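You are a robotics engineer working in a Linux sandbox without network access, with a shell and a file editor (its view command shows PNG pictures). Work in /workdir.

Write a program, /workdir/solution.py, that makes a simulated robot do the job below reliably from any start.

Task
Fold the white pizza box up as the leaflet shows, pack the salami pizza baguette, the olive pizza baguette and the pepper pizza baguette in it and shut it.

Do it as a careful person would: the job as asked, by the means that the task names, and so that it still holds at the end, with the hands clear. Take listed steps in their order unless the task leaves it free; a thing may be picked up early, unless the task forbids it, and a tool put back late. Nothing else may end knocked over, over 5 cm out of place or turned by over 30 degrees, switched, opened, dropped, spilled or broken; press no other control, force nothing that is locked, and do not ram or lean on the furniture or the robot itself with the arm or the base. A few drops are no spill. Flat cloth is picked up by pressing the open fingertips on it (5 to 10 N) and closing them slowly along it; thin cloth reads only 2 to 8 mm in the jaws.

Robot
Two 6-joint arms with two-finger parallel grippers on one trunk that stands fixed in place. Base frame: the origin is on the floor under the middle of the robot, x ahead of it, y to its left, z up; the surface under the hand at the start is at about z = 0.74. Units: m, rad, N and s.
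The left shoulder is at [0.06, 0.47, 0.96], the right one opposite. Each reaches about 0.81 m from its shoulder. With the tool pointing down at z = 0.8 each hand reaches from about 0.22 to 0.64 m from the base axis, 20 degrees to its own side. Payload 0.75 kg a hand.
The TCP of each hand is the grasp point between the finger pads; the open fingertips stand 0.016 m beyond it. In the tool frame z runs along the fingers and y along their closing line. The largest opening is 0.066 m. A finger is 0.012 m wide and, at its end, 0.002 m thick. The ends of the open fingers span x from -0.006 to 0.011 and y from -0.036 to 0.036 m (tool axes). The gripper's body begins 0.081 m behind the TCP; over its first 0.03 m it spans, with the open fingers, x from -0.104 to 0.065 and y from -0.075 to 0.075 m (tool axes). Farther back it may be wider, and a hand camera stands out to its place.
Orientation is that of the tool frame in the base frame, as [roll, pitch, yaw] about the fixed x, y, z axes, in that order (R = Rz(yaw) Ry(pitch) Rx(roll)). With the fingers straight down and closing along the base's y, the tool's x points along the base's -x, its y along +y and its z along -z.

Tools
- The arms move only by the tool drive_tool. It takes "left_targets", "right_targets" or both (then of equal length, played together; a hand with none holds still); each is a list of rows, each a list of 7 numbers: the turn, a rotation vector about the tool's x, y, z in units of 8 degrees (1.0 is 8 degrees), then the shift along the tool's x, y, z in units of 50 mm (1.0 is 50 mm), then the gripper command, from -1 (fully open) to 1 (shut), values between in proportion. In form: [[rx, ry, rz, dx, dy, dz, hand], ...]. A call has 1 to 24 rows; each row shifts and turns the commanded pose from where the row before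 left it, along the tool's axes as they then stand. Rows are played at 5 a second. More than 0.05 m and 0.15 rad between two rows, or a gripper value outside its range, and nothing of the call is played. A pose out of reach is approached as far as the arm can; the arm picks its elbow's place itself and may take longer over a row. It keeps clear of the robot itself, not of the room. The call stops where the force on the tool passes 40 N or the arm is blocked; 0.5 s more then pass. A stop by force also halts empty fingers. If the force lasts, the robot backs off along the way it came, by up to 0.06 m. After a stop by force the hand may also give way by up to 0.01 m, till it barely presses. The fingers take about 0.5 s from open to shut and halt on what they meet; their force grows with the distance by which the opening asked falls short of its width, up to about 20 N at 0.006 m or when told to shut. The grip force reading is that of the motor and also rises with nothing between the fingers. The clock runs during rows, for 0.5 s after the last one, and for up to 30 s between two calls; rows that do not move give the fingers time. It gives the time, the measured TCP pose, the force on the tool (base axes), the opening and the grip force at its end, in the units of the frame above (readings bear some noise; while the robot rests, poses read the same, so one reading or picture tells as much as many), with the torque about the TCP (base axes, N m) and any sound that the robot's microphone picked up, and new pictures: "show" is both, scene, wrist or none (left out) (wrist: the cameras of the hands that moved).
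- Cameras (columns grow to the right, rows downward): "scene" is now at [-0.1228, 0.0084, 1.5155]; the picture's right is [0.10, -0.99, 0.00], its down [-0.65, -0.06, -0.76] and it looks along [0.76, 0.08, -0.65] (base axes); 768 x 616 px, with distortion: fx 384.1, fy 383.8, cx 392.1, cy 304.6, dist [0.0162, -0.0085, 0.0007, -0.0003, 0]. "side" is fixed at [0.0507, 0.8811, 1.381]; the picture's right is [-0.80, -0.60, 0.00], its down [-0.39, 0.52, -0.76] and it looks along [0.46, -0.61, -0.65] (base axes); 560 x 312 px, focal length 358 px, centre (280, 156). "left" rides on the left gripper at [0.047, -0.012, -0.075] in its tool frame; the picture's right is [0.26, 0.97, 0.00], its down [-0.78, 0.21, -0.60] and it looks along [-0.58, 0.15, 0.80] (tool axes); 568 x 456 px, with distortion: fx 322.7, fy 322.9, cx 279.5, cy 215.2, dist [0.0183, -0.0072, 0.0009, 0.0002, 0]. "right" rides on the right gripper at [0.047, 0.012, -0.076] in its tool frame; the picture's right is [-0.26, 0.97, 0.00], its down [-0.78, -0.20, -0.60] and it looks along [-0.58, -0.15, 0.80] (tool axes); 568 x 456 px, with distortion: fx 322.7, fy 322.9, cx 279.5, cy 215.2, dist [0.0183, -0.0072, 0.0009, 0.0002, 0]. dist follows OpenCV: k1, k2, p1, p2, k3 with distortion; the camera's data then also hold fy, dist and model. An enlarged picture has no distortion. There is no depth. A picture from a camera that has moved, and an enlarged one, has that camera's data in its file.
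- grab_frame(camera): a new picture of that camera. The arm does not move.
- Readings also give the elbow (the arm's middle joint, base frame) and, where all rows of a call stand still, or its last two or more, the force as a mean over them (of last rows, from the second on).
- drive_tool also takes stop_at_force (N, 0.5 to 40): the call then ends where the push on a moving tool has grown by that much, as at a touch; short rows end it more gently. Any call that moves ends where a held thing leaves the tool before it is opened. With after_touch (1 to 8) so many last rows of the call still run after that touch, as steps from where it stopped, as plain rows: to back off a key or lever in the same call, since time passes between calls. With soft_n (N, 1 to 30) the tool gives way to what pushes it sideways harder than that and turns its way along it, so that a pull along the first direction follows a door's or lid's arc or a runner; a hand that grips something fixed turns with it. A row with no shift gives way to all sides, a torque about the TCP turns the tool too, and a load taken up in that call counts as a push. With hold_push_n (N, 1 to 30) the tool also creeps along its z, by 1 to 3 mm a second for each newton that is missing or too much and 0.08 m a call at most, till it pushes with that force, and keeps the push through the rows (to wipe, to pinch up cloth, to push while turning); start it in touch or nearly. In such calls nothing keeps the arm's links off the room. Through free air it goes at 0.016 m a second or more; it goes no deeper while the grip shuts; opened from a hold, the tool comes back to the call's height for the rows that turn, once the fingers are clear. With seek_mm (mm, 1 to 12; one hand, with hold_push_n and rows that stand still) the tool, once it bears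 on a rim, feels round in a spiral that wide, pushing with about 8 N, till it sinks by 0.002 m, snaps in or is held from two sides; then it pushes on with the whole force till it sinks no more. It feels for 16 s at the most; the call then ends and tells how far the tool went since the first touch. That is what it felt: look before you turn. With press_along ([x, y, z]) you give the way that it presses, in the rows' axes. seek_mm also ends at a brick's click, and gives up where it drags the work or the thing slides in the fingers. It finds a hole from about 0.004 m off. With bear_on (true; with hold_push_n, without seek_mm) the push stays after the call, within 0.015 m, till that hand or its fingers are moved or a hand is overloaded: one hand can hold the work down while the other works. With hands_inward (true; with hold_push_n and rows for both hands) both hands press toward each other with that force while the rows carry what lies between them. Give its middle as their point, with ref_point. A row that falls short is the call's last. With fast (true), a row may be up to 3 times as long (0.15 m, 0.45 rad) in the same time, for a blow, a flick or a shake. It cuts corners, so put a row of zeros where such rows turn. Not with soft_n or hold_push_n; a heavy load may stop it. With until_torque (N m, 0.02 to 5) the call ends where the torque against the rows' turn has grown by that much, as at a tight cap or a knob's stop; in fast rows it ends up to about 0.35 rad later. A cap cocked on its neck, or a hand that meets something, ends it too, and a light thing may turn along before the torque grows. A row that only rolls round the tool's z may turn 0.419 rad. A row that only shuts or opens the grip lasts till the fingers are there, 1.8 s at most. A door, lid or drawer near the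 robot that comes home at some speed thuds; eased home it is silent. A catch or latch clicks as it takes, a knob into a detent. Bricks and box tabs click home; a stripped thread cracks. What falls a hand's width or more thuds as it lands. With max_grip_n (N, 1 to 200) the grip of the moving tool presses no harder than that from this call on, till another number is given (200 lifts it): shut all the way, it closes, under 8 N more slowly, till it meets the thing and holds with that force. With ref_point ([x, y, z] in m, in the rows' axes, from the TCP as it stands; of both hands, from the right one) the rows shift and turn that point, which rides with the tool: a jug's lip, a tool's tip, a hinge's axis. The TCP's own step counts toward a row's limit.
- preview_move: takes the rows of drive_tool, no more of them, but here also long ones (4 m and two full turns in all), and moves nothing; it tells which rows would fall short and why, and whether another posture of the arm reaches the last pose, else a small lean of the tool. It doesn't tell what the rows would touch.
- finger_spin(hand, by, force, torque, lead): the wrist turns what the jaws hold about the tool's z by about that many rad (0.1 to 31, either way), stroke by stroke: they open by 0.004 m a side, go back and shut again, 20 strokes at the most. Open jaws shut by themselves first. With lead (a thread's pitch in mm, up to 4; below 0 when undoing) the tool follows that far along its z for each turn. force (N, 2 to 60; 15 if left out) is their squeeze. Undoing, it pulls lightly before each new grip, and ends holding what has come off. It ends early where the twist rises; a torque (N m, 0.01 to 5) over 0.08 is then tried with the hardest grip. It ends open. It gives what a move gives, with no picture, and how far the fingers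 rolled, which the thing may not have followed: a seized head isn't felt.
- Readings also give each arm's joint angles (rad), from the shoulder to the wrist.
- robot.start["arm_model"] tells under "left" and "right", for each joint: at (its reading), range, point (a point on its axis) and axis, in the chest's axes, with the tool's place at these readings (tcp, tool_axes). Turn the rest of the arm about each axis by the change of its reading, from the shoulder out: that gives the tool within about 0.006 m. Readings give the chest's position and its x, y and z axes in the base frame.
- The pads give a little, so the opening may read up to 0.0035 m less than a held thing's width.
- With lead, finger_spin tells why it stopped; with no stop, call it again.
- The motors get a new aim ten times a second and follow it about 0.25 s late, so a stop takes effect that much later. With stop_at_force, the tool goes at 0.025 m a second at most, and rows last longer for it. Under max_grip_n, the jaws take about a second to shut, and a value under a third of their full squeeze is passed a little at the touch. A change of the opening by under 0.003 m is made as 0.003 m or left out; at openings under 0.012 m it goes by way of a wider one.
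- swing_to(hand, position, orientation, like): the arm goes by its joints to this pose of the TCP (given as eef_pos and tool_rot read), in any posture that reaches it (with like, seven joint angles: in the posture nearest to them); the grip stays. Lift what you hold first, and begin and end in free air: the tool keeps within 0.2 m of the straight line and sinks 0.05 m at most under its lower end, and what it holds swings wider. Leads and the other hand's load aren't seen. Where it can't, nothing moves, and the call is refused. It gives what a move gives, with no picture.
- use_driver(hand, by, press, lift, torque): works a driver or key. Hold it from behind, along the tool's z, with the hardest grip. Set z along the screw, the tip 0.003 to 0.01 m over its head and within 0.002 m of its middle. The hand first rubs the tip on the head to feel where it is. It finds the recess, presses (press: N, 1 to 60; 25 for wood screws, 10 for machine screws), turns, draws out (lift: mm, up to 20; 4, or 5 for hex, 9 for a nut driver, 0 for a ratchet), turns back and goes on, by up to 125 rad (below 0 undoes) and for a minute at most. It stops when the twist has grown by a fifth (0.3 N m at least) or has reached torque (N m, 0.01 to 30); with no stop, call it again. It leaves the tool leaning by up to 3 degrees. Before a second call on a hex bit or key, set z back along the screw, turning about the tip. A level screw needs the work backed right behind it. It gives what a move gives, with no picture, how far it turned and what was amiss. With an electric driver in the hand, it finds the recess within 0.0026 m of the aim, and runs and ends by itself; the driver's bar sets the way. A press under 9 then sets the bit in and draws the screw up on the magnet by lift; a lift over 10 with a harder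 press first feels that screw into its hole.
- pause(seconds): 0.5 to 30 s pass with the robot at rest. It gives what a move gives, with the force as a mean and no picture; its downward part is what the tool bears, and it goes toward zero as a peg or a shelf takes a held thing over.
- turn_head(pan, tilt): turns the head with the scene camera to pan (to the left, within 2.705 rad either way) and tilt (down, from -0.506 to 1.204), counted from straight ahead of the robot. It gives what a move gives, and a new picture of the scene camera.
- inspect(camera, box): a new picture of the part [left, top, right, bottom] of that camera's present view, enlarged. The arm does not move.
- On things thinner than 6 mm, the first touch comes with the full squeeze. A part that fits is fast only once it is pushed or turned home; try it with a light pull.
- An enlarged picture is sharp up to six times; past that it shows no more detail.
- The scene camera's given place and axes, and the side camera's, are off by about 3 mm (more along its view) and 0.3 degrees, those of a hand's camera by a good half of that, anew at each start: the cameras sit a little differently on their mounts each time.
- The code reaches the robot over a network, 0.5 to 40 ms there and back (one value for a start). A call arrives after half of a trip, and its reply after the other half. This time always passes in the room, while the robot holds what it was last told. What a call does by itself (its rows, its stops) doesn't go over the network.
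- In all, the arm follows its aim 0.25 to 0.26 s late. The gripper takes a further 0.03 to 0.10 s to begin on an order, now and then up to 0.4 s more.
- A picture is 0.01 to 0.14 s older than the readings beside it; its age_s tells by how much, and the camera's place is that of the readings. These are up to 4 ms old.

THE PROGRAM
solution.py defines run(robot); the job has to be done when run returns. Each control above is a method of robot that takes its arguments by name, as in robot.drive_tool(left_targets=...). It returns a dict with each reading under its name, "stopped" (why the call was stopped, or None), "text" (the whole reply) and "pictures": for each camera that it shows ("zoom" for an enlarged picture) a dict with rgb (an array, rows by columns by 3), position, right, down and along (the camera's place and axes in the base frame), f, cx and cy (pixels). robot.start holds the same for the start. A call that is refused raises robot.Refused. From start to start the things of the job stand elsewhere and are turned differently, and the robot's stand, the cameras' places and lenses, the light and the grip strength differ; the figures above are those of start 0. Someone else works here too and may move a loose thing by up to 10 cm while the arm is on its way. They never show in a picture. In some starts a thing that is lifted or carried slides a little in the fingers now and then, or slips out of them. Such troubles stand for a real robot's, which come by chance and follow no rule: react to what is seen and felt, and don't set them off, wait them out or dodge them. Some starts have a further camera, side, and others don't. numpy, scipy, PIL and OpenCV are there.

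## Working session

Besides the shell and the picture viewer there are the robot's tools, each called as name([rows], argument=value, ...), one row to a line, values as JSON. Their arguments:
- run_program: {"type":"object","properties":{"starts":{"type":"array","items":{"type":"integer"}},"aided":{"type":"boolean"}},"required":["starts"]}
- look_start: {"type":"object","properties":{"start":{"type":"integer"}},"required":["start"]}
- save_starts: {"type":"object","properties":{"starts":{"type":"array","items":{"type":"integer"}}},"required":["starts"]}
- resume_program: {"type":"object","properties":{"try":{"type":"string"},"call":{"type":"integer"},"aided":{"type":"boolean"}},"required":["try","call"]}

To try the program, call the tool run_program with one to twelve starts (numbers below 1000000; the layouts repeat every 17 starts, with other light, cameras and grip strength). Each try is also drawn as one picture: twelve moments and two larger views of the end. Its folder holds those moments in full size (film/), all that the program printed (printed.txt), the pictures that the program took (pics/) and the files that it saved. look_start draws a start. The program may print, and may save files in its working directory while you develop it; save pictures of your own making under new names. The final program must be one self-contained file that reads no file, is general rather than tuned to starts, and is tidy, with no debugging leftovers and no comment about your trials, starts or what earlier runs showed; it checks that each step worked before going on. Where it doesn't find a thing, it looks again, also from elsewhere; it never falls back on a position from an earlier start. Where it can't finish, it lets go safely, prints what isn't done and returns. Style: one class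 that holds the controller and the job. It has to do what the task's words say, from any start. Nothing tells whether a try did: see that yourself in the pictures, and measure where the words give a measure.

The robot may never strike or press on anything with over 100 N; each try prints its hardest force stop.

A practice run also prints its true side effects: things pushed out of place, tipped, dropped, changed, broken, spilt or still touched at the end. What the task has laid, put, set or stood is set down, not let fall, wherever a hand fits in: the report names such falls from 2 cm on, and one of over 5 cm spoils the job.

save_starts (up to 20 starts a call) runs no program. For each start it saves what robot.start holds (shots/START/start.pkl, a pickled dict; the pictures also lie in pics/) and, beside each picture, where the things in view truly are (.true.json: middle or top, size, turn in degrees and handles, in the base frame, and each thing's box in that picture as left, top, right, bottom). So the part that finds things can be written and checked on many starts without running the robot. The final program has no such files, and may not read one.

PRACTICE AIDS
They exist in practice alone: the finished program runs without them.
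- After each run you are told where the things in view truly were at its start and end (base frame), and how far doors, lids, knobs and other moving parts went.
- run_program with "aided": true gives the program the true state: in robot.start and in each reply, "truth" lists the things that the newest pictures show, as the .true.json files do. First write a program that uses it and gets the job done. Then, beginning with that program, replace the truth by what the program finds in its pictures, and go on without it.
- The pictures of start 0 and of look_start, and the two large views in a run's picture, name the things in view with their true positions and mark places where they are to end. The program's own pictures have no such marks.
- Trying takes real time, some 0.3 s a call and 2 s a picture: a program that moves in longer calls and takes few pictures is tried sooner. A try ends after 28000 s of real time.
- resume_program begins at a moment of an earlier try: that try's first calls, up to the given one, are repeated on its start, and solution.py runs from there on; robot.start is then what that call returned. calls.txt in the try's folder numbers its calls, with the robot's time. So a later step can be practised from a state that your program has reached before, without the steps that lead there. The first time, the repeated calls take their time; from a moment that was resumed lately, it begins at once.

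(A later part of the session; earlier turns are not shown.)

```bash
cd /workdir && cat src/a_head.py src/b_move.py
```

```text
"""Fold a pizza box as its leaflet shows, pack three baguettes in it and shut it.

One filter holds the box's place, its hinge angles and the errors of the cameras and the arms.
It is fed by fitting the card's edges to pictures. Every step is planned in the box's frame,
checked by a new look and repeated if it has missed.

Box frame: the origin is under the middle of the bottom, X points away from the robot, Y toward
the lid and Z up. A hand pose is (point between the fingertips, orientation, opening) in it.
Lengths are in metres. Angles are in degrees, except for joints and inside the filter.
"""
import re
from contextlib import suppress
from functools import partial
from itertools import product
from types import SimpleNamespace

import cv2
import numpy as np
from scipy.ndimage import gaussian_filter1d, map_coordinates
from scipy.spatial import cKDTree
from scipy.spatial.transform import Rotation


def vec(*values):
    return np.array(values, float)


def unit(v):
    return v / (np.linalg.norm(v, axis=-1, keepdims=True) + 1e-12)


def sind(angle):
    return np.sin(np.radians(angle))


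def cosd(angle):
    return np.cos(np.radians(angle))


def heading(v):
    return np.degrees(np.arctan2(v[1], v[0]))


def rotmat(v):
    return cv2.Rodrigues(np.asarray(v, float))[0]


def rotvec(matrix):
    return Rotation.from_matrix(matrix).as_rotvec()


def Rx(angle):
    return rotmat((np.radians(angle), 0, 0))


def Ry(angle):
    return rotmat((0, np.radians(angle), 0))


def Rz(angle):
    return rotmat((0, 0, np.radians(angle)))


def steps(first, last, size):
    """Even steps of at most this size, without the first value and with the last."""
    return np.linspace(first, last, int(np.ceil(abs(last - first) / size)) + 1)[1:]


def block(*spans, spacing=0.014):
    """Points on the faces of a cuboid."""
    axes = [np.r_[low, steps(low, high, spacing)] for low, high in spans]
    return np.array([p for p in product(*axes) if any(v in span for v, span in zip(p, spans))])


def mirrored(outline):
    return [(-x, y) for x, y in outline[::-1]]


def symmetric(*half):
    return list(half) + mirrored(half)


# The arms.
SHOULDER = {"left": vec(0.06, 0.47, 0.96), "right": vec(0.06, -0.47, 0.96)}
SENSE = {"left": -1, "right": 1}
UPPER_ARM, UPPER_ARM_BEND, FOREARM, HAND = 0.30585, 0.1958, 0.300, 0.1997
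TOOL_AXES = np.array([[0, 0, 1], [0, 1, 0], [-1, 0, 0]], float)
JOINT_RANGE = np.radians([[-170, -100, 14, -172, 6, -172], [170, 69, 170, 172, 124, 172]])
JOINT_GRACE = np.outer((-1, 1), np.radians([0, 1, 0, 0, 2, 12]))
JOINT_EASE = np.radians([[-170, -90, 34, -170, 21, -170], [170, 65.5, 165, 170, 120, 170]])
PARKED = np.radians([-28, -14, 104, 0, 90, 0])
OPEN = 0.066
TIP = vec(0.002, 0, 0.016)
DOWN = np.diag([-1.0, 1, -1])
JAWS_X, JAWS_X_FLIPPED = Rz(-90) @ DOWN, Rz(90) @ DOWN
LEVEL = Ry(-90) @ JAWS_X
FINGER = block((-0.008, 0.008), (0, 0.02), (-0.09, -0.04))
FINGER = np.vstack([FINGER, block((-0.006, 0.006), (0, 0.004), (-0.028, 0))])
HAND_BODY = {name: np.vstack([
    block((-0.035, 0.035), (-0.075, 0.075), (-0.111, -0.081)),
    block((-0.032, 0.032), (-0.03, 0.03), (-0.22, -0.111)),
    block((-0.104, -0.06), (-0.022, 0.022), (-0.125, -0.085)),
    block((-0.07, -0.03), (-0.015, 0.015), (-0.15, -0.115)),
    block((0.035, 0.065), (sense * 0.012 - 0.013, sense * 0.012 + 0.013), (-0.095, -0.068)),
]) - TIP for name, sense in SENSE.items()}
JOINT_STRIDE = np.radians([4, 4, 6, 8, 7, 8])

# The room: the middle of the arms' workspace, and heights over the table.
WORKSPACE = vec(0.48, 0.2, 0.74, 0)
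PLATFORM_FRONT, PLATFORM_HEIGHT, CLUTTER_HEIGHT = 0.16, 0.093, 0.12

# The food. A shape is half its length, half its width and its corners' radius.
SAUCE, SAUCE_HEIGHT, TRAY, TRAY_FLOOR = (0.069, 0.021, 0.018), 0.0245, (0.125, 0.1, 0.01), 0.004
SLOTS = {"salami": 0.051, "olive": -0.051, "pepper": 0.0}
LIFT, HOLD_DOWN = 0.08, vec(0, 0, -0.003)


def arm_frames(name, q):
    """The fingertip point, the tool's axes, and the axis and origin of each joint."""
    sense, q = SENSE[name], np.degrees(q)
    turret = Rz(sense * q[0])
    elbow = SHOULDER[name] + UPPER_ARM * (turret @ Ry(q[1] + np.degrees(UPPER_ARM_BEND) - 90))[:, 0]
    forearm = turret @ Ry(q[1] + q[2] - 90)
    wrist = elbow + FOREARM * forearm[:, 0]
    rolled = forearm @ Rx(sense * q[3])
    tool = rolled @ Ry(q[4]) @ Rx(sense * q[5]) @ TOOL_AXES
    axes = [vec(0, 0, sense), turret[:, 1], turret[:, 1],
            sense * forearm[:, 0], rolled[:, 1], sense * tool[:, 2]]
    origins = [SHOULDER[name]] * 2 + [elbow] + [wrist] * 3
    return wrist + tool @ (TIP + (0, 0, HAND)), tool, np.array(axes), np.array(origins)


def arm_joints(name, point, tool):
    """The joint angles for a fingertip point and the tool's axes; a straight arm if too far."""
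    sense = SENSE[name]
    wrist = point - tool @ (TIP + (0, 0, HAND)) - SHOULDER[name]
    span = min(np.linalg.norm(wrist), UPPER_ARM + FOREARM - 1e-6)
    rise = np.arctan2(wrist[2], np.hypot(*wrist[:2]))
    upper = rise + np.arccos((UPPER_ARM**2 + span**2 - FOREARM**2) / (2 * UPPER_ARM * span))
    fore = rise - np.arccos((FOREARM**2 + span**2 - UPPER_ARM**2) / (2 * FOREARM * span))
    m = (Rz(heading(wrist)) @ rotmat((0, -fore, 0))).T @ tool @ TOOL_AXES.T
    return vec(sense * np.radians(heading(wrist)), np.pi / 2 - upper - UPPER_ARM_BEND,
               upper - fore + UPPER_ARM_BEND, sense * np.arctan2(m[1, 0], -m[2, 0]),
               np.arccos(np.clip(m[0, 0], -1, 1)), sense * np.arctan2(m[0, 1], m[0, 2]))


def within(q, limits):
    return bool(((q >= limits[0]) & (q <= limits[1])).all())


def by_finger(side, point, tool, opening, back=0.0):
    """The pose that puts one finger's inner face at a point, this far back from its end."""
    return point - tool @ vec(0, side * opening / 2, -back), tool, opening


def moved(pose, offset):
    return (pose[0] + offset, *pose[1:])


def joint_lag(q, way):
    """How far the soft joints stay behind their aim, by weight and by friction."""
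    out = UPPER_ARM * np.sin(q[1] + UPPER_ARM_BEND) + FOREARM * np.sin(q[1] + q[2]) - 0.42
    weight = vec(0, -1.2 - 2.5 * out, -0.5 - 0.5 * out, 0, 0.05, 0)
    return np.radians(weight + way * vec(0.15, 1.05 + 2.2 * out, 0.48, 0.2, 0.25, 0.15))


# The blank, drawn flat. Each panel has a parent, a point on its hinge, its axis and an outline.
CARD, WALL = 0.003, 0.0495
SIDE = [(0.1065, -0.1045), (0.156, -0.1045), (0.156, 0.1045), (0.1065, 0.1045)]
FRONT_EAR = [(0.11, -0.164), (0.1445, -0.164), (0.1545, -0.1445), (0.1545, -0.1033), (0.11, -0.1033)]
BACK_EAR = [(0.11, 0.1033), (0.1545, 0.1033), (0.1545, 0.14), (0.1445, 0.1595), (0.11, 0.1595)]
WING = [(0.1015, 0.1625), (0.11, 0.164), (0.121, 0.172), (0.131, 0.184), (0.1433, 0.206),
        (0.1433, 0.3365), (0.1015, 0.352)]
PANELS = {
    "bottom": (None, None, None, symmetric((0.1065, -0.1065), (0.1065, 0.1065))),
    "near side": ("bottom", (-0.1065, 0), (0, 1), mirrored(SIDE)),
    "far side": ("bottom", (0.1065, 0), (0, -1), SIDE),
    "near back ear": ("near side", (0, 0.1033), (1, 0), mirrored(BACK_EAR)),
    "far back ear": ("far side", (0, 0.1033), (1, 0), BACK_EAR),
    "near front ear": ("near side", (0, -0.1033), (-1, 0), mirrored(FRONT_EAR)),
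    "far front ear": ("far side", (0, -0.1033), (-1, 0), FRONT_EAR),
    "front wall": ("bottom", (0, -0.1065), (-1, 0), symmetric((0.108, -0.1567), (0.108, -0.1065))),
    "wall top": ("front wall", (0, -0.1557), (-1, 0), symmetric((0.1035, -0.1626), (0.1035, -0.1557))),
    "inner wall": ("wall top", (0, -0.1626), (-1, 0), symmetric(
        (0.043, -0.2105), (0.045, -0.2135), (0.077, -0.2135), (0.079, -0.2105), (0.101, -0.2105),
        (0.1035, -0.1626))),
    "back wall": ("bottom", (0, 0.1065), (1, 0), symmetric((0.107, 0.1065), (0.107, 0.1559))),
    "lid": ("back wall", (0, 0.1559), (1, 0), symmetric((0.103, 0.1559), (0.103, 0.359))),
    "near wing": ("lid", (-0.1015, 0), (0, 1), mirrored(WING)),
    "far wing": ("lid", (0.1015, 0), (0, -1), WING),
    "flap": ("lid", (0, 0.3575), (1, 0), symmetric((0.0965, 0.3575), (0.086, 0.3995))),
}
NAMES = list(PANELS)
SIDES = {"far": 1, "near": -1}
LOW_WALL, ROLL = 28, {"far": (0, 52), "near": (-13, 44)}
FRONT = ("front wall", "wall top", "inner wall")
TRIES = 6


def draw_blank():
    """A map of the flat blank, one cell a millimetre, that holds the number of each panel."""
    cells = np.full((700, 400), -1, np.int16)
    for number, (*_, outline) in enumerate(PANELS.values()):
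        corners = np.round((np.array(outline) + (0.2, 0.25)) * 16000).astype(np.int32)
        cv2.fillPoly(cells, [corners], number, shift=4)
    return cells


BLANK = draw_blank()


def panel_at(points):
    cell = np.clip((points[..., :2] + (0.2005, 0.2505)) * 1000, 0, (399, 699)).astype(int)
    return BLANK[cell[..., 1], cell[..., 0]]


def front_angles(rise, fold):
    """How the front's three hinges share a fold over the ears."""
    top = min(max(fold / 2, fold - 25), 90)
    return dict(zip(FRONT, (rise, top, fold - top)))


def sample_rims():
    """Points along every panel's outline: place, outward way, panel, and whether it is cut."""
    rows = []
    for number, (*_, outline) in enumerate(PANELS.values()):
        for a, b in zip(np.array(outline), np.roll(outline, -1, 0)):
            count, along = int(np.linalg.norm(b - a) / 0.006), unit(b - a)
            rows += [(*(a + (b - a) * (k + 0.5) / count), 0, along[1], -along[0], 0, number)
                     for k in range(count)]
    rows = np.array(rows)
    point, out = rows[:, :3], rows[:, 3:6]
    return point, out, rows[:, 6].astype(int), panel_at(point + 0.0015 * out) < 0


def carried_by(hinge):
    """The panels that turn with this one."""
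    return [hinge] + [n for child in NAMES if PANELS[child][0] == hinge for n in carried_by(child)]


def panel_frames(angles):
    """For hinge angles by name: how each panel is turned and shifted from the flat drawing."""
    frames = {"bottom": (np.eye(3), vec(0, 0, CARD / 2))}
    for name, (parent, pivot, axis, _) in list(PANELS.items())[1:]:
        turn, shift = frames[parent]
        turned = turn @ rotmat(vec(*axis, 0) * np.radians(angles[name]))
        frames[name] = turned, shift + (turn - turned) @ vec(*pivot, 0)
    return frames


RIM_POINT, RIM_OUT, RIM_PANEL, RIM_CUT = sample_rims()
FACE_POINT = np.array(list(product(np.arange(-0.15, 0.16, 0.012), np.arange(-0.21, 0.4, 0.012), [0])))
FACE_POINT = FACE_POINT[panel_at(FACE_POINT) >= 0]
CARD_POINT, CARD_PANEL = np.vstack([FACE_POINT, RIM_POINT]), np.r_[panel_at(FACE_POINT), RIM_PANEL]
CARRIES = np.array([[name in carried_by(hinge) for hinge in NAMES[1:]] for name in NAMES])

# The filter's state. JITTER is the error of one picture alone, and BOX is x, y, z and yaw. An arm
# has six joint offsets, a shift of its base, and the shift and the turn of its camera's mount.
JITTER, HEAD, BOX, ANGLES = np.arange(6), np.arange(6, 12), np.arange(12, 16), np.arange(16, 30)
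ARM = {"left": np.arange(30, 45), "right": np.arange(45, 60)}
HINGE = dict(zip(NAMES[1:], ANGLES))
ARM_DOUBT = np.r_[np.radians([1.3, 0.6, 0.6, 4, 2, 2.2]), 0.008, 0.004, 0.003, [0.0018] * 3, [0.002] * 3]
FIRST_DOUBT = np.r_[[1] * 6, 0.002, 0.002, 0.004, [0.004] * 3, 1, 1, 0.001, 1, [0.002] * 14,
                    ARM_DOUBT, ARM_DOUBT]


def project(picture, camera, points):
    """The pixels of points, for a camera given as its place and axes."""
    seen = (points - camera[0]) @ camera[1]
    depth = np.maximum(seen[..., 2], 1e-3)
    x, y = seen[..., 0] / depth, seen[..., 1] / depth
    if picture.get("dist") is not None:
        k1, k2, p1, p2, k3 = picture["dist"]
        r = np.minimum(x * x + y * y, 2)
        gain = 1 + r * (k1 + r * (k2 + r * k3))
        x, y = (x * gain + 2 * p1 * x * y + p2 * (r + 2 * x * x),
                y * gain + 2 * p2 * x * y + p1 * (r + 2 * y * y))
    return np.stack([picture["cx"] + picture["f"] * x,
                     picture["cy"] + picture.get("fy", picture["f"]) * y], -1)


def sample(image, pixels, outside=0.0):
    return map_coordinates(image, [pixels[..., 1], pixels[..., 0]], order=1, cval=outside)


def disc(radius):
    return cv2.getStructuringElement(cv2.MORPH_ELLIPSE, (2 * int(radius) + 1,) * 2)


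def outside(points, shape):
    """How far points lie outside a rounded rectangle; below 0 inside."""
    past = np.abs(points) - shape[:2] + shape[2]
    return np.linalg.norm(np.maximum(past, 0), axis=-1) + np.minimum(past.max(-1), 0) - shape[2]


class BoxPacker:
    """The controller and the job. A step that misses raises RuntimeError and is tried anew."""

    def __init__(self, robot):
        self.robot, self.reading, self.heard = robot, robot.start, ""
        self.state = np.zeros(len(FIRST_DOUBT))
        self.state[BOX] = WORKSPACE
        self.doubt = np.diag(FIRST_DOUBT**2)
        self.unseen, self.resting = set(), np.zeros(len(HINGE))
        self.random = np.random.default_rng(0)
        self.edge, self.free = 0.25, (1.0, -1.0)
        self.tray = None
        self.tray_moved, self.placed = vec(0, 0, 0), set()
        self.scene, self.surveyed = robot.start["pictures"]["scene"], False
        self.left, self.right = self.arms = [SimpleNamespace(name=name) for name in SHOULDER]
        for arm in self.arms:
            self.take_over(arm)
            arm.opening, arm.adrift = OPEN, True

    # ---- Driving the arms ----

    def call(self, control, **arguments):
        try:
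            reply = getattr(self.robot, control)(**arguments)
        except self.robot.Refused as refusal:
            for arm in self.arms:
                arm.adrift = True
            raise RuntimeError(f"{control} was refused: {refusal}") from refusal
        if "left_eef_pos" in reply:
            self.reading = reply
        self.heard += "".join(line for line in reply["text"].split("\n") if "heard" in line)
        return reply

    def wait(self, seconds):
        for _ in range(seconds // 10):
            self.call("pause", seconds=10)

    def read(self, arm, name):
        return self.reading[f"{arm.name}_{name}"]

    def width(self, arm):
        return self.read(arm, "grip_width")

    def joints(self, arm):
        tool = Rotation.from_euler("xyz", self.read(arm, "tool_rot")).as_matrix()
        return arm_joints(arm.name, self.read(arm, "eef_pos") + tool @ TIP, tool)

    def take_over(self, arm):
        """Go on from the measured pose, which is the commanded one after a stop."""
        arm.aim = arm.farthest = self.joints(arm)
        arm.way, arm.trim = np.zeros((2, 6))
        arm.lead = joint_lag(arm.aim, 0)
        arm.sent = arm.aim + arm.lead

    def regain(self, arm):
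        """Make the commanded pose known again after the arm has given way by itself."""
        if arm.adrift:
            asked = self.joints(arm)
            self.call("swing_to", hand=arm.name, position=list(self.read(arm, "eef_pos")),
                      orientation=list(self.read(arm, "tool_rot")),
                      like=list(self.read(arm, "joint angles")))
            self.take_over(arm)
            arm.sent, arm.lead, arm.adrift = asked, asked - arm.aim, False

    def hand(self, arm, q=None):
        """The pose at which the arm is aimed, or the one that it has at these joint readings."""
        errors = self.state[ARM[arm.name]]
        point, tool = arm_frames(arm.name, (arm.aim if q is None else q) + errors[:6])[:2]
        return self.to_box(point + errors[6:9]), self.box_frame()[1].T @ tool, arm.opening

    def solve(self, arm, point, tool):
        errors = self.state[ARM[arm.name]]
        point, tool = self.to_room(point) - errors[6:9], self.box_frame()[1] @ tool
        return arm_joints(arm.name, point, tool) - errors[:6]

    def reaches(self, arm, point, tool):
        return within(self.solve(arm, point, tool)[1:3], JOINT_EASE[:, 1:3])

    def leaning(self, arm, point, tool):
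        """The tool's axes, leaned toward the shoulder as far as the reach asks."""
        away = point - self.to_box(SHOULDER[arm.name])
        tools = [rotmat(unit(vec(away[1], -away[0], 0)) * np.radians(angle)) @ tool for angle in range(55)]
        return next((tool for tool in tools if self.reaches(arm, point, tool)), tools[-1])

    def facing(self, arm, point, least):
        """The axes of a tool with level fingertips that leans toward its side, easy on the joints."""
        away = heading(point - self.to_box(SHOULDER[arm.name]))
        tools = (Rz(away + SENSE[arm.name] * turn) @ Ry(-lean) @ DOWN
                 for lean in range(least, 55) for turn in range(0, 50, 3))
        easy = (tool for tool in tools if within(self.solve(arm, point, tool), JOINT_EASE))
        return next(easy, Rz(away) @ Ry(-55) @ DOWN)

    def backed(self, arm, pose, distance):
        """A pose drawn back along its fingers by this distance, or as far as the arm reaches."""
        poses = (moved(pose, -back * pose[1][:, 2]) for back in np.linspace(distance, 0, 12))
        return next((p for p in poses if within(self.solve(arm, *p[:2]), JOINT_RANGE)), pose)

    def rows_to(self, arm, q, opening, leading):
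        """The rows that bring the arm to these joint angles, led by what the joints will lag."""
        q = np.clip(q, *JOINT_RANGE)
        change = q - arm.farthest
        if leading:
            turned = (change * arm.way <= 0) & (np.abs(change) > 0.001)
            arm.way = np.where(turned, np.sign(change), arm.way)
            arm.lead = joint_lag(q, arm.way) + arm.trim
        arm.farthest = np.where((change * arm.way > 0) | (not leading), q, arm.farthest)
        (start, first), (end, last) = (arm_frames(arm.name, x)[:2] for x in (arm.sent, q + arm.lead))
        shift, turn = end - start - (last - first) @ TIP, rotvec(first.T @ last)
        count = int(max(np.linalg.norm(shift) / 0.049, np.linalg.norm(turn) / 0.148)) + 1
        arm.aim, arm.sent, arm.opening = q, q + arm.lead, opening
        return [np.r_[turn / count / np.radians(8), shift @ first @ rotmat(turn * k / count) / count / 0.05,
                      np.clip(1 - 2 * opening / OPEN, -1, 1)].tolist() for k in range(count)]

    def play(self, arms, courses, may_stop=False, **options):
        """Drive each arm through its (joints, opening) targets. Where it may stop, a slip of the
        card is passed over and any other stop ends the move."""
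        for arm, course in zip(arms, courses):
            for (q, _), (before, _) in zip(course, [(arm.aim, 0), *course]):
                q[5] = np.unwrap([before[5], q[5]])[1]
                if not within(q, JOINT_RANGE + JOINT_GRACE):
                    raise RuntimeError(f"the {arm.name} arm doesn't reach")
        pressing = "hold_push_n" in options
        if pressing:
            options["press_along"] = (-arm_frames(arms[0].name, arms[0].sent)[1][2]).tolist()
            arms[0].adrift = True
        rows, passed = [], []
        for number, targets in enumerate(zip(*courses), 1):
            new = [self.rows_to(arm, *target, not pressing) for arm, target in zip(arms, targets)]
            count = max(map(len, new))
            rows += zip(*(part + [[0.0] * 6 + part[-1][6:]] * (count - len(part)) for part in new))
            passed += [number] * count
        for first in range(0, len(rows), 24):
            parts = zip(arms, zip(*rows[first:first + 24]))
            targets = {f"{arm.name}_targets": list(part) for arm, part in parts}
            reply = self.call("drive_tool", **targets, **options)
            if reply["stopped"] or "out of reach" in reply["text"]:
                self.left.adrift = self.right.adrift = True
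                for arm in arms:
                    self.take_over(arm)
                if not may_stop:
                    raise RuntimeError(f"the arm was stopped: {reply['stopped'] or 'out of reach'}")
                slip = re.search(r"row (\d+).*left the tool", reply["stopped"] or "")
                if slip:
                    done = passed[first + int(slip[1]) - 1]
                    self.play(arms, [course[done:] for course in courses], may_stop, **options)
                return

    def follow(self, arm, poses, stride=0.025, **options):
        """Move the hand through these poses on straight ways."""
        course = []
        for start, end in zip([self.hand(arm)] + poses, poses):
            shift, turn = end[0] - start[0], rotvec(start[1].T @ end[1])
            count = max(1, np.linalg.norm(shift) / stride, np.linalg.norm(turn) / 0.096)
            course += [(self.solve(arm, start[0] + share * shift, start[1] @ rotmat(share * turn)),
                        start[2] + share * (end[2] - start[2])) for share in steps(0, 1, 1 / count)]
        self.play([arm], [course], **options)

    def shift(self, arm, offset, **options):
        self.follow(arm, [moved(self.hand(arm), offset)], **options)

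    def set_jaws(self, arm, openings, **options):
        self.play([arm], [[(arm.aim, opening) for opening in openings]], **options)

    def arrive(self, arm, pose):
        """Glide to a pose through free air, and trim the joints until the readings agree."""
        start = self.hand(arm)[0]
        self.follow(arm, [moved(pose, share * 0.015 * unit(start - pose[0])) for share in (1, 0.4, 0.12, 0)
                          if share * 0.015 <= np.linalg.norm(start - pose[0])])
        for _ in range(3):
            point, tool, _ = self.hand(arm, self.joints(arm))
            if np.linalg.norm(point - pose[0]) < 0.0015 and np.linalg.norm(rotvec(tool.T @ pose[1])) < 0.01:
                break
            miss = arm.aim - self.joints(arm)
            miss[np.abs(miss) < 0.0012] = 0
            friction = joint_lag(arm.aim, 1) - joint_lag(arm.aim, 0)
            change = np.where(miss * arm.way < 0, -0.3 * np.sign(miss) * friction, 0.9 * miss)
            arm.trim = np.clip(arm.trim + change, -0.025, 0.025)
            arm.way, arm.farthest = np.where(miss != 0, np.sign(miss), arm.way), arm.aim
            self.set_jaws(arm, [arm.opening])

    def press_down(self, arm, force, **options):
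        """Press on what lies just below. The first step takes up the joints' friction."""
        self.shift(arm, (0, 0, -0.002))
        self.set_jaws(arm, [arm.opening] * 10, hold_push_n=force, **options)
        if self.hand(arm, self.joints(arm))[0][2] < -0.008:
            raise RuntimeError("the fingers find nothing to press on")

    def drag(self, arm, offset, force):
        """Slide what lies under the fingertips, make up for what the arm trails, and lift off."""
        self.press_down(arm, force)
        goal = self.hand(arm, self.joints(arm))[0] + offset @ self.box_frame()[1]
        for _ in range(3):
            miss = (goal - self.hand(arm, self.joints(arm))[0]) * (1, 1, 0)
            if np.linalg.norm(miss) > 0.002:
                self.shift(arm, miss, stride=0.007, hold_push_n=force)
        self.lift_off(arm)

    def lift_off(self, arm):
        self.regain(arm)
        self.shift(arm, (0, 0, 0.06))

    def carry(self, place, arms, poses, shares=None, **options):
        """Slide the box to a place (x, y). Each hand has one pose, or one for each share of the way."""
        start = self.state[BOX].copy()
        change = vec(*place, start[2], 0) - start
        if shares is None:
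            shares = steps(0, 1, 0.008 / max(0.016, np.hypot(*change[:2]), 0.23 * abs(change[3])))
        courses = [[] for _ in arms]
        for number, share in enumerate(shares):
            self.state[BOX] = start + share * change
            for arm, course, pose in zip(arms, courses, poses):
                point, tool, opening = pose[number] if isinstance(pose, list) else pose
                course.append((self.solve(arm, point, tool), opening))
        self.state[BOX] = start
        self.play(arms, courses, **options)
        self.state[BOX] = start + change

    def body(self, arm, q, opening):
        """Points on the fingers, the hand and the forearm."""
        errors = self.state[ARM[arm.name]]
        point, tool, _, origins = arm_frames(arm.name, q + errors[:6])
        finger = FINGER + (0, opening / 2, 0)
        hand = point + np.vstack([finger, finger * (1, -1, 1), HAND_BODY[arm.name]]) @ tool.T
        forearm = np.linspace(origins[2], origins[3], 16)[:, None] + 0.032 * np.vstack([np.eye(3), -np.eye(3)])
        return np.vstack([hand, forearm.reshape(-1, 3)]) + errors[6:9]

    def room_gap(self, points):
        """How far points stay from the platform, the table, the tray and the things beside them."""
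        x, y, z = (points - (0, 0, self.state[BOX[2]])).T
        (right, left), front = self.free, self.edge - x
        solids = [(x - PLATFORM_FRONT, z - PLATFORM_HEIGHT), (front, z), (front, z - 0.025, y - right),
                  (front, z - CLUTTER_HEIGHT, np.minimum(y - right + 0.25, left - 0.01 - y))]
        return min(np.max(gaps, 0).min() for gaps in solids)

    def gaps(self, arm, targets):
        """How far the arm stays from everything else at each of these (joints, opening) targets."""
        other = self.left if arm is self.right else self.right
        near = cKDTree(np.vstack([self.card_points(), self.body(other, other.aim, other.opening)]))
        bodies = (self.body(arm, *target) for target in targets)
        return np.array([min(near.query(body, distance_upper_bound=0.05)[0].min(), self.room_gap(body))
                         for body in bodies])

    def travel(self, arm, goal, opening, least=0.008):
        """Take the arm to these joint angles by the clearest of several routes."""
        self.regain(arm)
        arm.trim, routes = np.zeros(6), [[goal]]
        for lift in np.radians([6, 14, 26, 40]):
            up = vec(0, -lift, 0, 0, 0, 0)
            routes += [[arm.aim + up, goal + up, goal], [arm.aim + up, PARKED, goal + up, goal]]
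        best = np.inf
        for route in routes:
            joints = [a + share * (b - a) for a, b in zip([arm.aim] + route, route)
                      for share in steps(0, 1, 1 / max(1, np.linalg.norm((b - a) / JOINT_STRIDE)))]
            if 0.1 * len(joints) < best and all(within(q, JOINT_RANGE) for q in joints):
                course = list(zip(joints, np.linspace(arm.opening, opening, len(joints) + 1)[1:]))
                gaps = self.gaps(arm, course)
                cost = 0.1 * len(course) + (np.maximum(0.045 - gaps, 0)**2).sum() / 0.012**2
                if cost < best and gaps[2:-2].min(initial=1) > least:
                    best, chosen = cost, course
        if best == np.inf:
            raise RuntimeError(f"the {arm.name} arm finds no free way")
        self.play([arm], [chosen])

    def park(self, arm):
        if np.abs(arm.aim - PARKED).max() > 0.1:
            self.travel(arm, PARKED, max(arm.opening, 0.03), least=0)

    def approach(self, arm, pose, hover=None):
        """Travel to a pose near the card, look from there, and glide in if the box still stands."""
        hover = hover or self.backed(arm, pose, 0.055)
        self.travel(arm, self.solve(arm, *hover[:2]), hover[2])
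        before = self.to_room(pose[0])
        self.look(arm)
        if np.linalg.norm(self.to_room(pose[0]) - before) > 0.02:
            raise RuntimeError("the box has moved")
        self.follow(arm, [hover])
        self.arrive(arm, pose)

    def check_place(self, arm, slack, trouble):
        if np.linalg.norm(self.hand(arm, self.joints(arm))[0] - self.hand(arm)[0]) > slack:
            raise RuntimeError(trouble)

    def holds(self, arm):
        return 0.0009 < self.width(arm) < 0.007

    def check_pinch(self, arm):
        if not self.holds(arm):
            raise RuntimeError(f"the {arm.name} hand doesn't hold the card")

    def pinch(self, arm):
        self.set_jaws(arm, [0.022, 0.013, 0, 0, 0])
        self.check_pinch(arm)

    def let_go(self, arm, opening=0.026, back=0.06):
        self.set_jaws(arm, [opening] * 3, max_grip_n=200)
        self.follow(arm, [self.backed(arm, self.hand(arm), back)])

    def clear_view(self, arm, angles):
        """Park an arm and see where the hinges stand that it has moved."""
        self.expect(angles)
        self.park(arm)
        self.look()
```

```bash
cd /workdir && cat src/d_fold.py
```

```text
    # ---- Holding and bending card ----

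    def on_panel(self, panel, spot, angles=None):
        """Where a spot (x, y, z) of the flat drawing is at these hinge angles, and the panel's turn."""
        turn, shift = panel_frames({**self.angles(), **(angles or {})})[panel]
        return shift + turn @ spot, turn

    def grip_on(self, panel, spot, way, angles=None, flipped=True):
        """The pose that pinches a panel. Spot and the fingers' heading are those of the flat drawing."""
        point, turn = self.on_panel(panel, vec(*spot, 0), angles)
        return point, turn @ Rz(way) @ LEVEL @ Rz(180 * flipped), 0.0

    def take(self, arm, pose, opening=0.034):
        self.approach(arm, (*pose[:2], opening))
        self.pinch(arm)

    def crease(self, arm, pose, start, peak, rest, seconds):
        """Bend a pinched panel far past its place, let the crease set, and ease it back."""
        self.follow(arm, [pose(angle) for angle in steps(start, peak, 4)])
        self.wait(seconds)
        self.check_pinch(arm)
        self.follow(arm, [pose(angle) for angle in steps(peak, rest, 4)])

    def stands_at(self, place, slack):
        return np.hypot(*(self.state[BOX[:2]] - place)) < slack and abs(self.state[BOX[3]]) < 5 * slack

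    def folding_place(self, least=0.402, inset=0.08):
        """A place at the table's edge that both arms reach, with room for the flat blank."""
        return max(least, self.edge + inset), np.clip(0.2, self.free[0] + 0.23, self.free[1] - 0.41)

    # ---- Leaflet, step 2: the side walls ----

    def wall_spot(self):
        """Where along a side wall the left hand works, so that its wrist stays well bent."""
        return np.clip(0.25 - self.state[BOX[1]], -0.075, 0.06)

    def way_to_edge(self):
        """How far the blank has to slide for its near wall to overhang the table's edge."""
        x, y = self.folding_place(0.426, 0.133)
        return vec(x - 0.1065 - self.to_room((-0.1065, self.wall_spot(), 0))[0], y - self.state[BOX[1]], 0)

    def drag_blank(self):
        arm, point = self.left, vec(-0.02, 0.085, 0.011)
        self.approach(arm, (point, self.facing(arm, point, 0), 0.06))
        way = self.way_to_edge()
        self.drag(arm, way, 8)
        self.state[BOX[:3]] += way
        self.clear_view(arm, {})

    def tip_blank(self):
        """The left hand pins the far wall down while the right one tips the blank up about it."""
        self.restore_blank()
        wall, hinge = self.angle("near side") + 3, vec(0.1065, 0, CARD / 2)

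        def pose(rise):
            for way in range(52, 53 + int(rise / 2)):
                angles = {"near side": wall - 0.7 * rise}
                point, tool, _ = self.grip_on("near side", (-0.1245, -0.128), way, angles)
                point, tool = hinge + Ry(rise) @ (point - hinge), Ry(rise) @ tool
                if self.reaches(self.right, point, tool):
                    break
            return point, tool, 0.0

        self.take(self.right, pose(0), 0.04)
        self.approach(self.left, (vec(0.118, 0.04, 0.011), DOWN, 0.0))
        self.press_down(self.left, 12, bear_on=True)
        self.follow(self.right, [pose(rise) for rise in np.r_[steps(0, 52, 2.5), steps(52, 27, 2.5)]])
        self.regain(self.left)
        self.shift(self.left, (0.02, 0, 0.06))
        self.follow(self.right, [pose(rise) for rise in steps(27, 0, 2.5)])
        self.let_go(self.right)
        self.park(self.right)
        self.clear_view(self.left, {"far side": 16, "near side": 82})

    def at_foot(self, side, y, lean, width, opening, lift=0.0):
        """One fingertip on the bottom at a wall's foot, the other one this far beyond it."""
        sense = SIDES[side]
        tool = Ry(-sense * lean) @ JAWS_X
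        return (*by_finger(-sense, vec(sense * 0.1, y, 0.008 + lift), tool, width)[:2], opening)

    def raise_side(self, side):
        """With one finger pressed on the bottom, the other draws a wall's edge in.

        A low wall is wedged in the jaws and rolled up with the hand; it springs back by half.
        A steeper one stands up between them and can be creased.
        """
        arm, wall = self.left, f"{side} side"
        if side == "far":
            self.restore_blank()
            self.attempt("lift the far wall off the table", lambda: self.angle(wall) > 9, self.tip_blank)
        elif self.angle(wall) < LOW_WALL or self.way_to_edge()[0] > 0.01:
            self.attempt("bring the blank to the table's edge",
                         lambda: (np.abs(self.way_to_edge()) < (0.007, 0.02, 1)).all(), self.drag_blank)
        y, low = self.wall_spot(), self.angle(wall) < LOW_WALL
        lean, force, grip = (ROLL[side][0], 6, 8) if low else (0, 10, 200)
        span = 0.004 + WALL * cosd(self.angle(wall) - lean) if low else 0.015
        pose = partial(self.at_foot, side, y, lean)
        self.approach(arm, pose(0.06, 0.06), pose(0.06, 0.06, 0.065))
        self.press_down(arm, force)
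        squeeze = [pose(max(opening, span), opening) for opening in steps(0.06, max(span - 0.008, 0.013), 0.004)]
        self.follow(arm, squeeze + squeeze[-1:] * 2, hold_push_n=force, max_grip_n=grip, may_stop=True)
        if self.width(arm) > 0.022:
            self.roll_wall(side, y, lean)
        else:
            self.crease_wall(side, y)

    def roll_wall(self, side, y, first):
        arm, wall, last = self.left, f"{side} side", ROLL[side][1]
        pose, width = partial(self.at_foot, side, y), self.width(arm)
        self.follow(arm, [pose(lean, width, arm.opening) for lean in steps(first, last, 2.4)],
                    hold_push_n=6, may_stop=True)
        self.set_jaws(arm, [arm.opening] * 10, hold_push_n=6, bear_on=True, may_stop=True)
        self.wait(20)
        self.follow(arm, [pose(last - 17, width, OPEN, 0.01)], max_grip_n=200)
        self.regain(arm)
        self.follow(arm, [pose(0, width, OPEN, 0.06)])
        self.clear_view(arm, {wall: 0.58 * (self.angle(wall) + last - first)})

    def crease_wall(self, side, y):
        """Bend a wall till it stays up, then take it nearer its edge so that the hand clears the bottom."""
        arm, wall, sense = self.left, f"{side} side", SIDES[side]

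        def bent(angle, out=0.134):
            pose = self.grip_on(wall, (sense * out, y), 90 + 90 * sense, {wall: angle}, sense > 0)
            return moved(pose, (0, 0, 0.002))

        self.regain(arm)
        self.follow(arm, [bent(90, 0.113)] * 4, may_stop=True)
        self.check_pinch(arm)
        self.crease(arm, partial(bent, out=0.113), 90, 130, 80, 10)
        self.set_jaws(arm, [0.024] * 3)
        self.follow(arm, [(*bent(80)[:2], 0.024)], stride=0.007)
        self.pinch(arm)
        if not self.stands_at(self.folding_place(), 0.01):
            self.carry(self.folding_place(), [arm], [bent(80)])
        self.crease(arm, bent, 80, 144, 86, 40)
        self.check_pinch(arm)
        self.let_go(arm)
        self.expect({wall: 83}, felt=True)
        self.clear_view(arm, {})

    # ---- Step 3: the ears ----

    def near_wall_grip(self, angle):
        y = -0.05 if self.front_is_locked() else 0.035
        return self.grip_on("near side", (-0.132, y), -20, {"near side": angle})

    def fetch_box(self, place):
        pose = self.near_wall_grip(self.angle("near side") + 1)
        self.take(self.left, pose, 0.028)
        self.carry(place, [self.left], [pose])
        self.let_go(self.left)
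        self.clear_view(self.left, {})

    def restore_blank(self):
        """Bring the half-folded blank back to where it is worked on, if it has strayed."""
        if not self.stands_at(self.folding_place(), 0.025):
            self.fetch_box(self.folding_place())

    def fold_back_ear(self, side):
        ear, wall, sense = f"{side} back ear", f"{side} side", SIDES[side]

        def pose(angle):
            return self.grip_on(ear, (sense * 0.1335, 0.149), 90 + 90 * sense, {ear: angle, wall: 85})

        self.take(self.left, pose(self.angle(ear)), 0.03)
        self.crease(self.left, pose, self.angle(ear), 150, 84, 20)
        self.let_go(self.left, 0.024)
        self.clear_view(self.left, {ear: 82, wall: 84})

    def fold_front_ear(self, side):
        """Sweep an ear in with the shut fingers, as the wrist can't turn that far here."""
        arm, ear, sense = self.left, f"{side} front ear", SIDES[side]

        def pose(angle, lift=0.0, off=0.009):
            point = self.on_panel(ear, vec(sense * 0.156, -0.1433, -off), {ear: angle})[0]
            point[2] = 0.05 + lift
            farthest = point + 0.02 * unit(point - self.to_box(SHOULDER[arm.name]))
            tool = self.leaning(arm, farthest, Rx(-27) @ JAWS_X_FLIPPED)
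            return point + 0.02 * tool[:, 2], tool, 0.0

        start = self.angle(ear)
        self.approach(arm, pose(start, 0, 0.018), pose(start, 0.05, 0.018))
        self.follow(arm, [pose(angle) for angle in steps(start, 133, 9)])
        self.wait(20)
        self.follow(arm, [pose(angle) for angle in steps(133, 60, 10)] + [pose(60, 0.05)])
        self.clear_view(arm, {ear: 88, f"{side} side": 84})

    def open_ears(self):
        return [(side, end) for end in ("back", "front") for side in SIDES
                if self.angle(f"{side} {end} ear") < 72]

    def fold_ears(self):
        self.restore_blank()
        point = vec(0, -0.19, 0.011)
        pose = point, self.facing(self.right, point, 36), 0.04
        self.approach(self.right, pose, moved(pose, (0, 0, 0.06)))
        self.press_down(self.right, 8, bear_on=True)
        for side, end in self.open_ears():
            (self.fold_back_ear if end == "back" else self.fold_front_ear)(side)
        self.lift_off(self.right)
        self.clear_view(self.right, {})

    # ---- Steps 4 to 6: the front wall ----

    def front_fold(self):
        return self.angle("wall top") + self.angle("inner wall")

    def raise_front(self):
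        """The right hand's fingers roll the front up and over. The left one holds the near wall and
        leans it in, which keeps its ear below the fold."""
        left, right = self.arms
        rise, fold = self.angle("front wall"), self.front_fold()

        def pushing(rise, fold, out=0.092, off=0.005):
            point = self.on_panel("inner wall", vec(-0.07, -0.1065 - out, -off), front_angles(rise, fold))[0]
            point[2] = max(point[2], 0.008)
            return point, self.facing(right, point, 38), 0.0

        if rise < 20:
            self.restore_blank()
        y = self.folding_place()[1]
        place = self.folding_place(0.375 + np.clip(y - 0.1, 0, 0.027))[0], np.clip(0.19, y - 0.09, y)
        held = self.near_wall_grip(self.angle("near side") + 1)
        self.take(left, held, 0.03)
        if rise < 20:
            beside = moved(pushing(0, 0, 0.095), (0, -0.032, 0.008))
            self.approach(right, moved(beside, (0, 0, 0.018)), moved(beside, (0, 0, 0.06)))
            self.shift(left, (0.009, 0, 0.06), stride=0.01)
            self.follow(right, [beside, pushing(0, 0, 0.095)], stride=0.008)
        else:
            self.carry(place, [left], [held])
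            self.approach(right, pushing(rise, fold, off=0.018))
        held = moved(self.near_wall_grip(99), (0, 0, -0.002))
        self.follow(left, [held], stride=0.01)
        rises = steps(max(rise, 5), 90, 4)
        self.carry(place, self.arms, [held, [pushing(angle, fold) for angle in rises]], 1 - cosd(rises))
        self.follow(right, [pushing(90, angle, 0.083) for angle in (fold, *steps(fold, 120, 4))])
        point = self.hand(right)[0]
        away = heading(point - self.to_box(SHOULDER["right"]))
        self.follow(right, [(point, self.leaning(right, point, Rz(away + turn) @ Ry(-lean) @ DOWN), 0.0)
                            for turn, lean in ((0, 25), (-30, 45))])
        self.wait(30)
        self.let_go(left, 0.03, 0.07)
        squared = {f"{side} {part}": 90 for side in SIDES for part in ("side", "front ear")}
        self.expect({**front_angles(87, 115), **squared})
        self.unseen -= set(FRONT[1:])
        self.clear_view(left, {})
        if self.angle("front wall") < 75:
            raise RuntimeError("the front wall has fallen back")

    def lock_front(self):
        self.raise_front()
        self.tuck_front()

    def tuck_front(self):
        """The left hand straddles the front, squeezes the inner wall down and rocks it till the tabs click."""
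        (left, right), x = self.arms, 0.045
        pitch = next((pitch for pitch in range(0, 30, 3)
                      if self.reaches(left, vec(x, -0.108, 0.01), Rx(3) @ Ry(-pitch) @ DOWN)), 30)

        def pose(fold, lift=0.0, gap=0.004):
            point = self.on_panel("inner wall", vec(x, -0.2036, -0.0025), front_angles(90, fold))[0]
            return by_finger(1, point + (0, 0, lift), Rx(-3) @ Ry(-pitch) @ DOWN, point[1] + 0.108 + gap)

        self.approach(left, pose(105, 0.025, 0.011), pose(105, 0.06, 0.011))
        self.follow(left, [pose(105, 0, 0.011)] + [pose(fold) for fold in (110, 114, 118)], stride=0.008)
        aside = vec(-0.085, -0.125, 0.085), self.hand(right)[1], 0.006
        self.follow(right, [aside, self.backed(right, aside, 0.06)])
        self.heard = ""
        self.follow(left, [pose(fold, -0.003) for fold in steps(118, 136, 5)], may_stop=True)
        self.check_place(left, 0.018, "the fingers have landed on the front wall")
        self.wait(20)
        self.follow(left, [pose(fold, -0.004, 0.002) for fold in (*steps(136, 160, 5), 160, 160)], may_stop=True)
        self.wait(20)
        self.follow(left, [(*pose(fold, 0, 0)[:2], 0.0) for fold in (165, 170, 175, 180, 180, 180)]
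                    + [(*pose(180, lift, 0)[:2], 0.0) for lift in (0.002, 0.004, 0.006, 0.008, 0.008)],
                    may_stop=True)
        for swing in range(10, 19):
            for tool in (Rx(roll) @ Ry(-pitch) @ DOWN for roll in (-swing, 3)):
                point = by_finger(-1, vec(x, -0.108, 0.013), tool, self.width(left))[0]
                self.follow(left, [(point, tool, 0.0)] * 3, stride=0.002, may_stop=True)
            if self.heard.count("click") >= 2:
                break
        self.expect(front_angles(90, 180) if "click" in self.heard else front_angles(50, 115))
        self.follow(left, [(vec(x, -0.116, 0.018), Ry(-pitch) @ DOWN, OPEN)], stride=0.003, may_stop=True)
        self.let_go(left, OPEN, 0.07)
        self.park(left)
        self.clear_view(right, {})

    def front_is_locked(self):
        return self.angle("front wall") > 82 and self.front_fold() > 150

    # ---- Steps 7 and 8: the lid, its wings and its flap ----

    def hold_box(self, place, slack=0.012):
        """Pinch the near wall with the right hand, bring the box to a place and hold it down."""
        arm = self.right
        if not self.holds(arm):
            pose = self.grip_on("near side", (-0.133, -0.045), 47, {"near side": 90})
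            if not within(self.solve(arm, *moved(pose, (0, 0.008, -0.003))[:2]), JOINT_RANGE):
                self.fetch_box(self.lid_place())
            self.take(arm, pose, 0.027)
            self.shift(arm, HOLD_DOWN)
        self.look()
        if not self.stands_at(place, slack):
            self.shift(arm, -HOLD_DOWN)
            self.carry(place, [arm], [self.hand(arm)])
            self.shift(arm, HOLD_DOWN)
            self.look()

    def release_box(self):
        if self.holds(self.right):
            self.let_go(self.right, back=0.075)
            self.clear_view(self.right, {})

    def lid_place(self):
        return max(0.41, self.edge + 0.09), np.clip(0.17, self.free[0] + 0.125, self.free[1] - 0.33)

    def flap_grip(self, x, back, lid, flap):
        return self.grip_on("flap", (x, 0.3755), -68, {"back wall": back, "lid": lid, "flap": flap})

    def raise_lid(self):
        """Slip a finger under the flap while the blank is rolled, pinch it and draw the lid up."""
        left, right = self.arms
        x, start = -0.04, self.angle("back wall")

        def under(rise, opening=0.045):
            edge = self.on_panel("flap", vec(x, 0.3995, 0), {"back wall": 0.55 * rise, "lid": 0.45 * rise, "flap": 0})
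            tool = Rx(-45 - rise / 3) @ Ry(-22) @ DOWN
            return (*by_finger(1, edge[0], tool, max(opening, CARD), 0.022)[:2], opening)

        if start + self.angle("lid") < 12:
            place = self.lid_place()
            self.hold_box((place[0], np.clip(self.free[1] - 0.6, self.free[0] + 0.125, place[1])))
            beside, beneath = (by_finger(1, vec(x, *at), under(0)[1], 0.045) for at in ((0.41, 0.015), (0.381, 0.006)))
            self.approach(left, moved(beside, (0, 0.008, 0.025)), moved(beside, (0, -0.01, 0.08)))
            held, pivot = self.hand(right), vec(0.13, 0, 0)
            rolled = [(pivot + Ry(roll) @ (held[0] - HOLD_DOWN - pivot), Ry(roll) @ held[1], 0.0)
                      for roll in range(0, 16, 3)]
            self.follow(right, rolled[1:])
            self.follow(left, [beside, beneath], stride=0.008)
            self.follow(right, rolled[-2::-1] + [held])
            self.follow(left, [under(rise) for rise in steps(3, 30, 3)]
                        + [under(30, opening) for opening in (0.037, 0.029, 0.021, 0.013, 0, 0, 0)])
            self.check_pinch(left)
            start = 16.5
        else:
            self.hold_box(self.lid_place())
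            self.take(left, self.flap_grip(x, start, self.angle("lid"), self.angle("flap")), 0.04)
        backs = steps(start, 90, 2.5)
        poses = [self.flap_grip(x, back, 13.5 + back / 8, 0) for back in backs]
        self.carry(self.lid_place(), self.arms, [poses, self.hand(right)], steps(0, 1, 1 / len(backs)))
        self.follow(left, [self.flap_grip(x, 90, lid, 0) for lid in (27, 30, 33)])
        self.wait(20)
        self.check_pinch(left)
        self.follow(left, [self.flap_grip(x, back, 0.4 * back, 0) for back in steps(85, 50, 5)])
        self.let_go(left, 0.04, 0.05)
        self.clear_view(left, {"back wall": 42, "lid": 20, "flap": 0})

    def lid_slope(self):
        return self.angle("back wall") + self.angle("lid")

    def hold_open_box(self):
        self.attempt("raise the lid", lambda: self.lid_slope() > 45, self.raise_lid)
        self.hold_box(self.lid_place())

    def fold_wing(self, side):
        wing, sense = f"{side} wing", SIDES[side]
        self.hold_open_box()

        def pose(angle):
            slant = 28 if side == "near" else np.clip(angle / 4, 0, 28)
            return self.grip_on(wing, (sense * 0.1255, 0.3215), -90 - sense * slant, {wing: angle})

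        self.take(self.left, pose(self.angle(wing)), 0.04)
        self.crease(self.left, pose, self.angle(wing), 151, 95, 50)
        self.let_go(self.left, 0.024, 0.075)
        self.clear_view(self.left, {wing: 84, **{name: self.angle(name) for name in ("back wall", "lid", "flap")}})

    def fold_flap(self):
        self.hold_open_box()
        back, lid, start = map(self.angle, ("back wall", "lid", "flap"))

        def pose(angle):
            share = np.clip((angle - start) / 50, 0, 1)
            return self.flap_grip(0.02, back + (42 - back) * share, lid + (13 - lid) * share, angle)

        self.take(self.left, pose(start), 0.04)
        self.crease(self.left, pose, start, 145, 95, 40)
        self.let_go(self.left, 0.03, 0.05)
        self.clear_view(self.left, {"back wall": 42, "lid": 16, "flap": 83})
```

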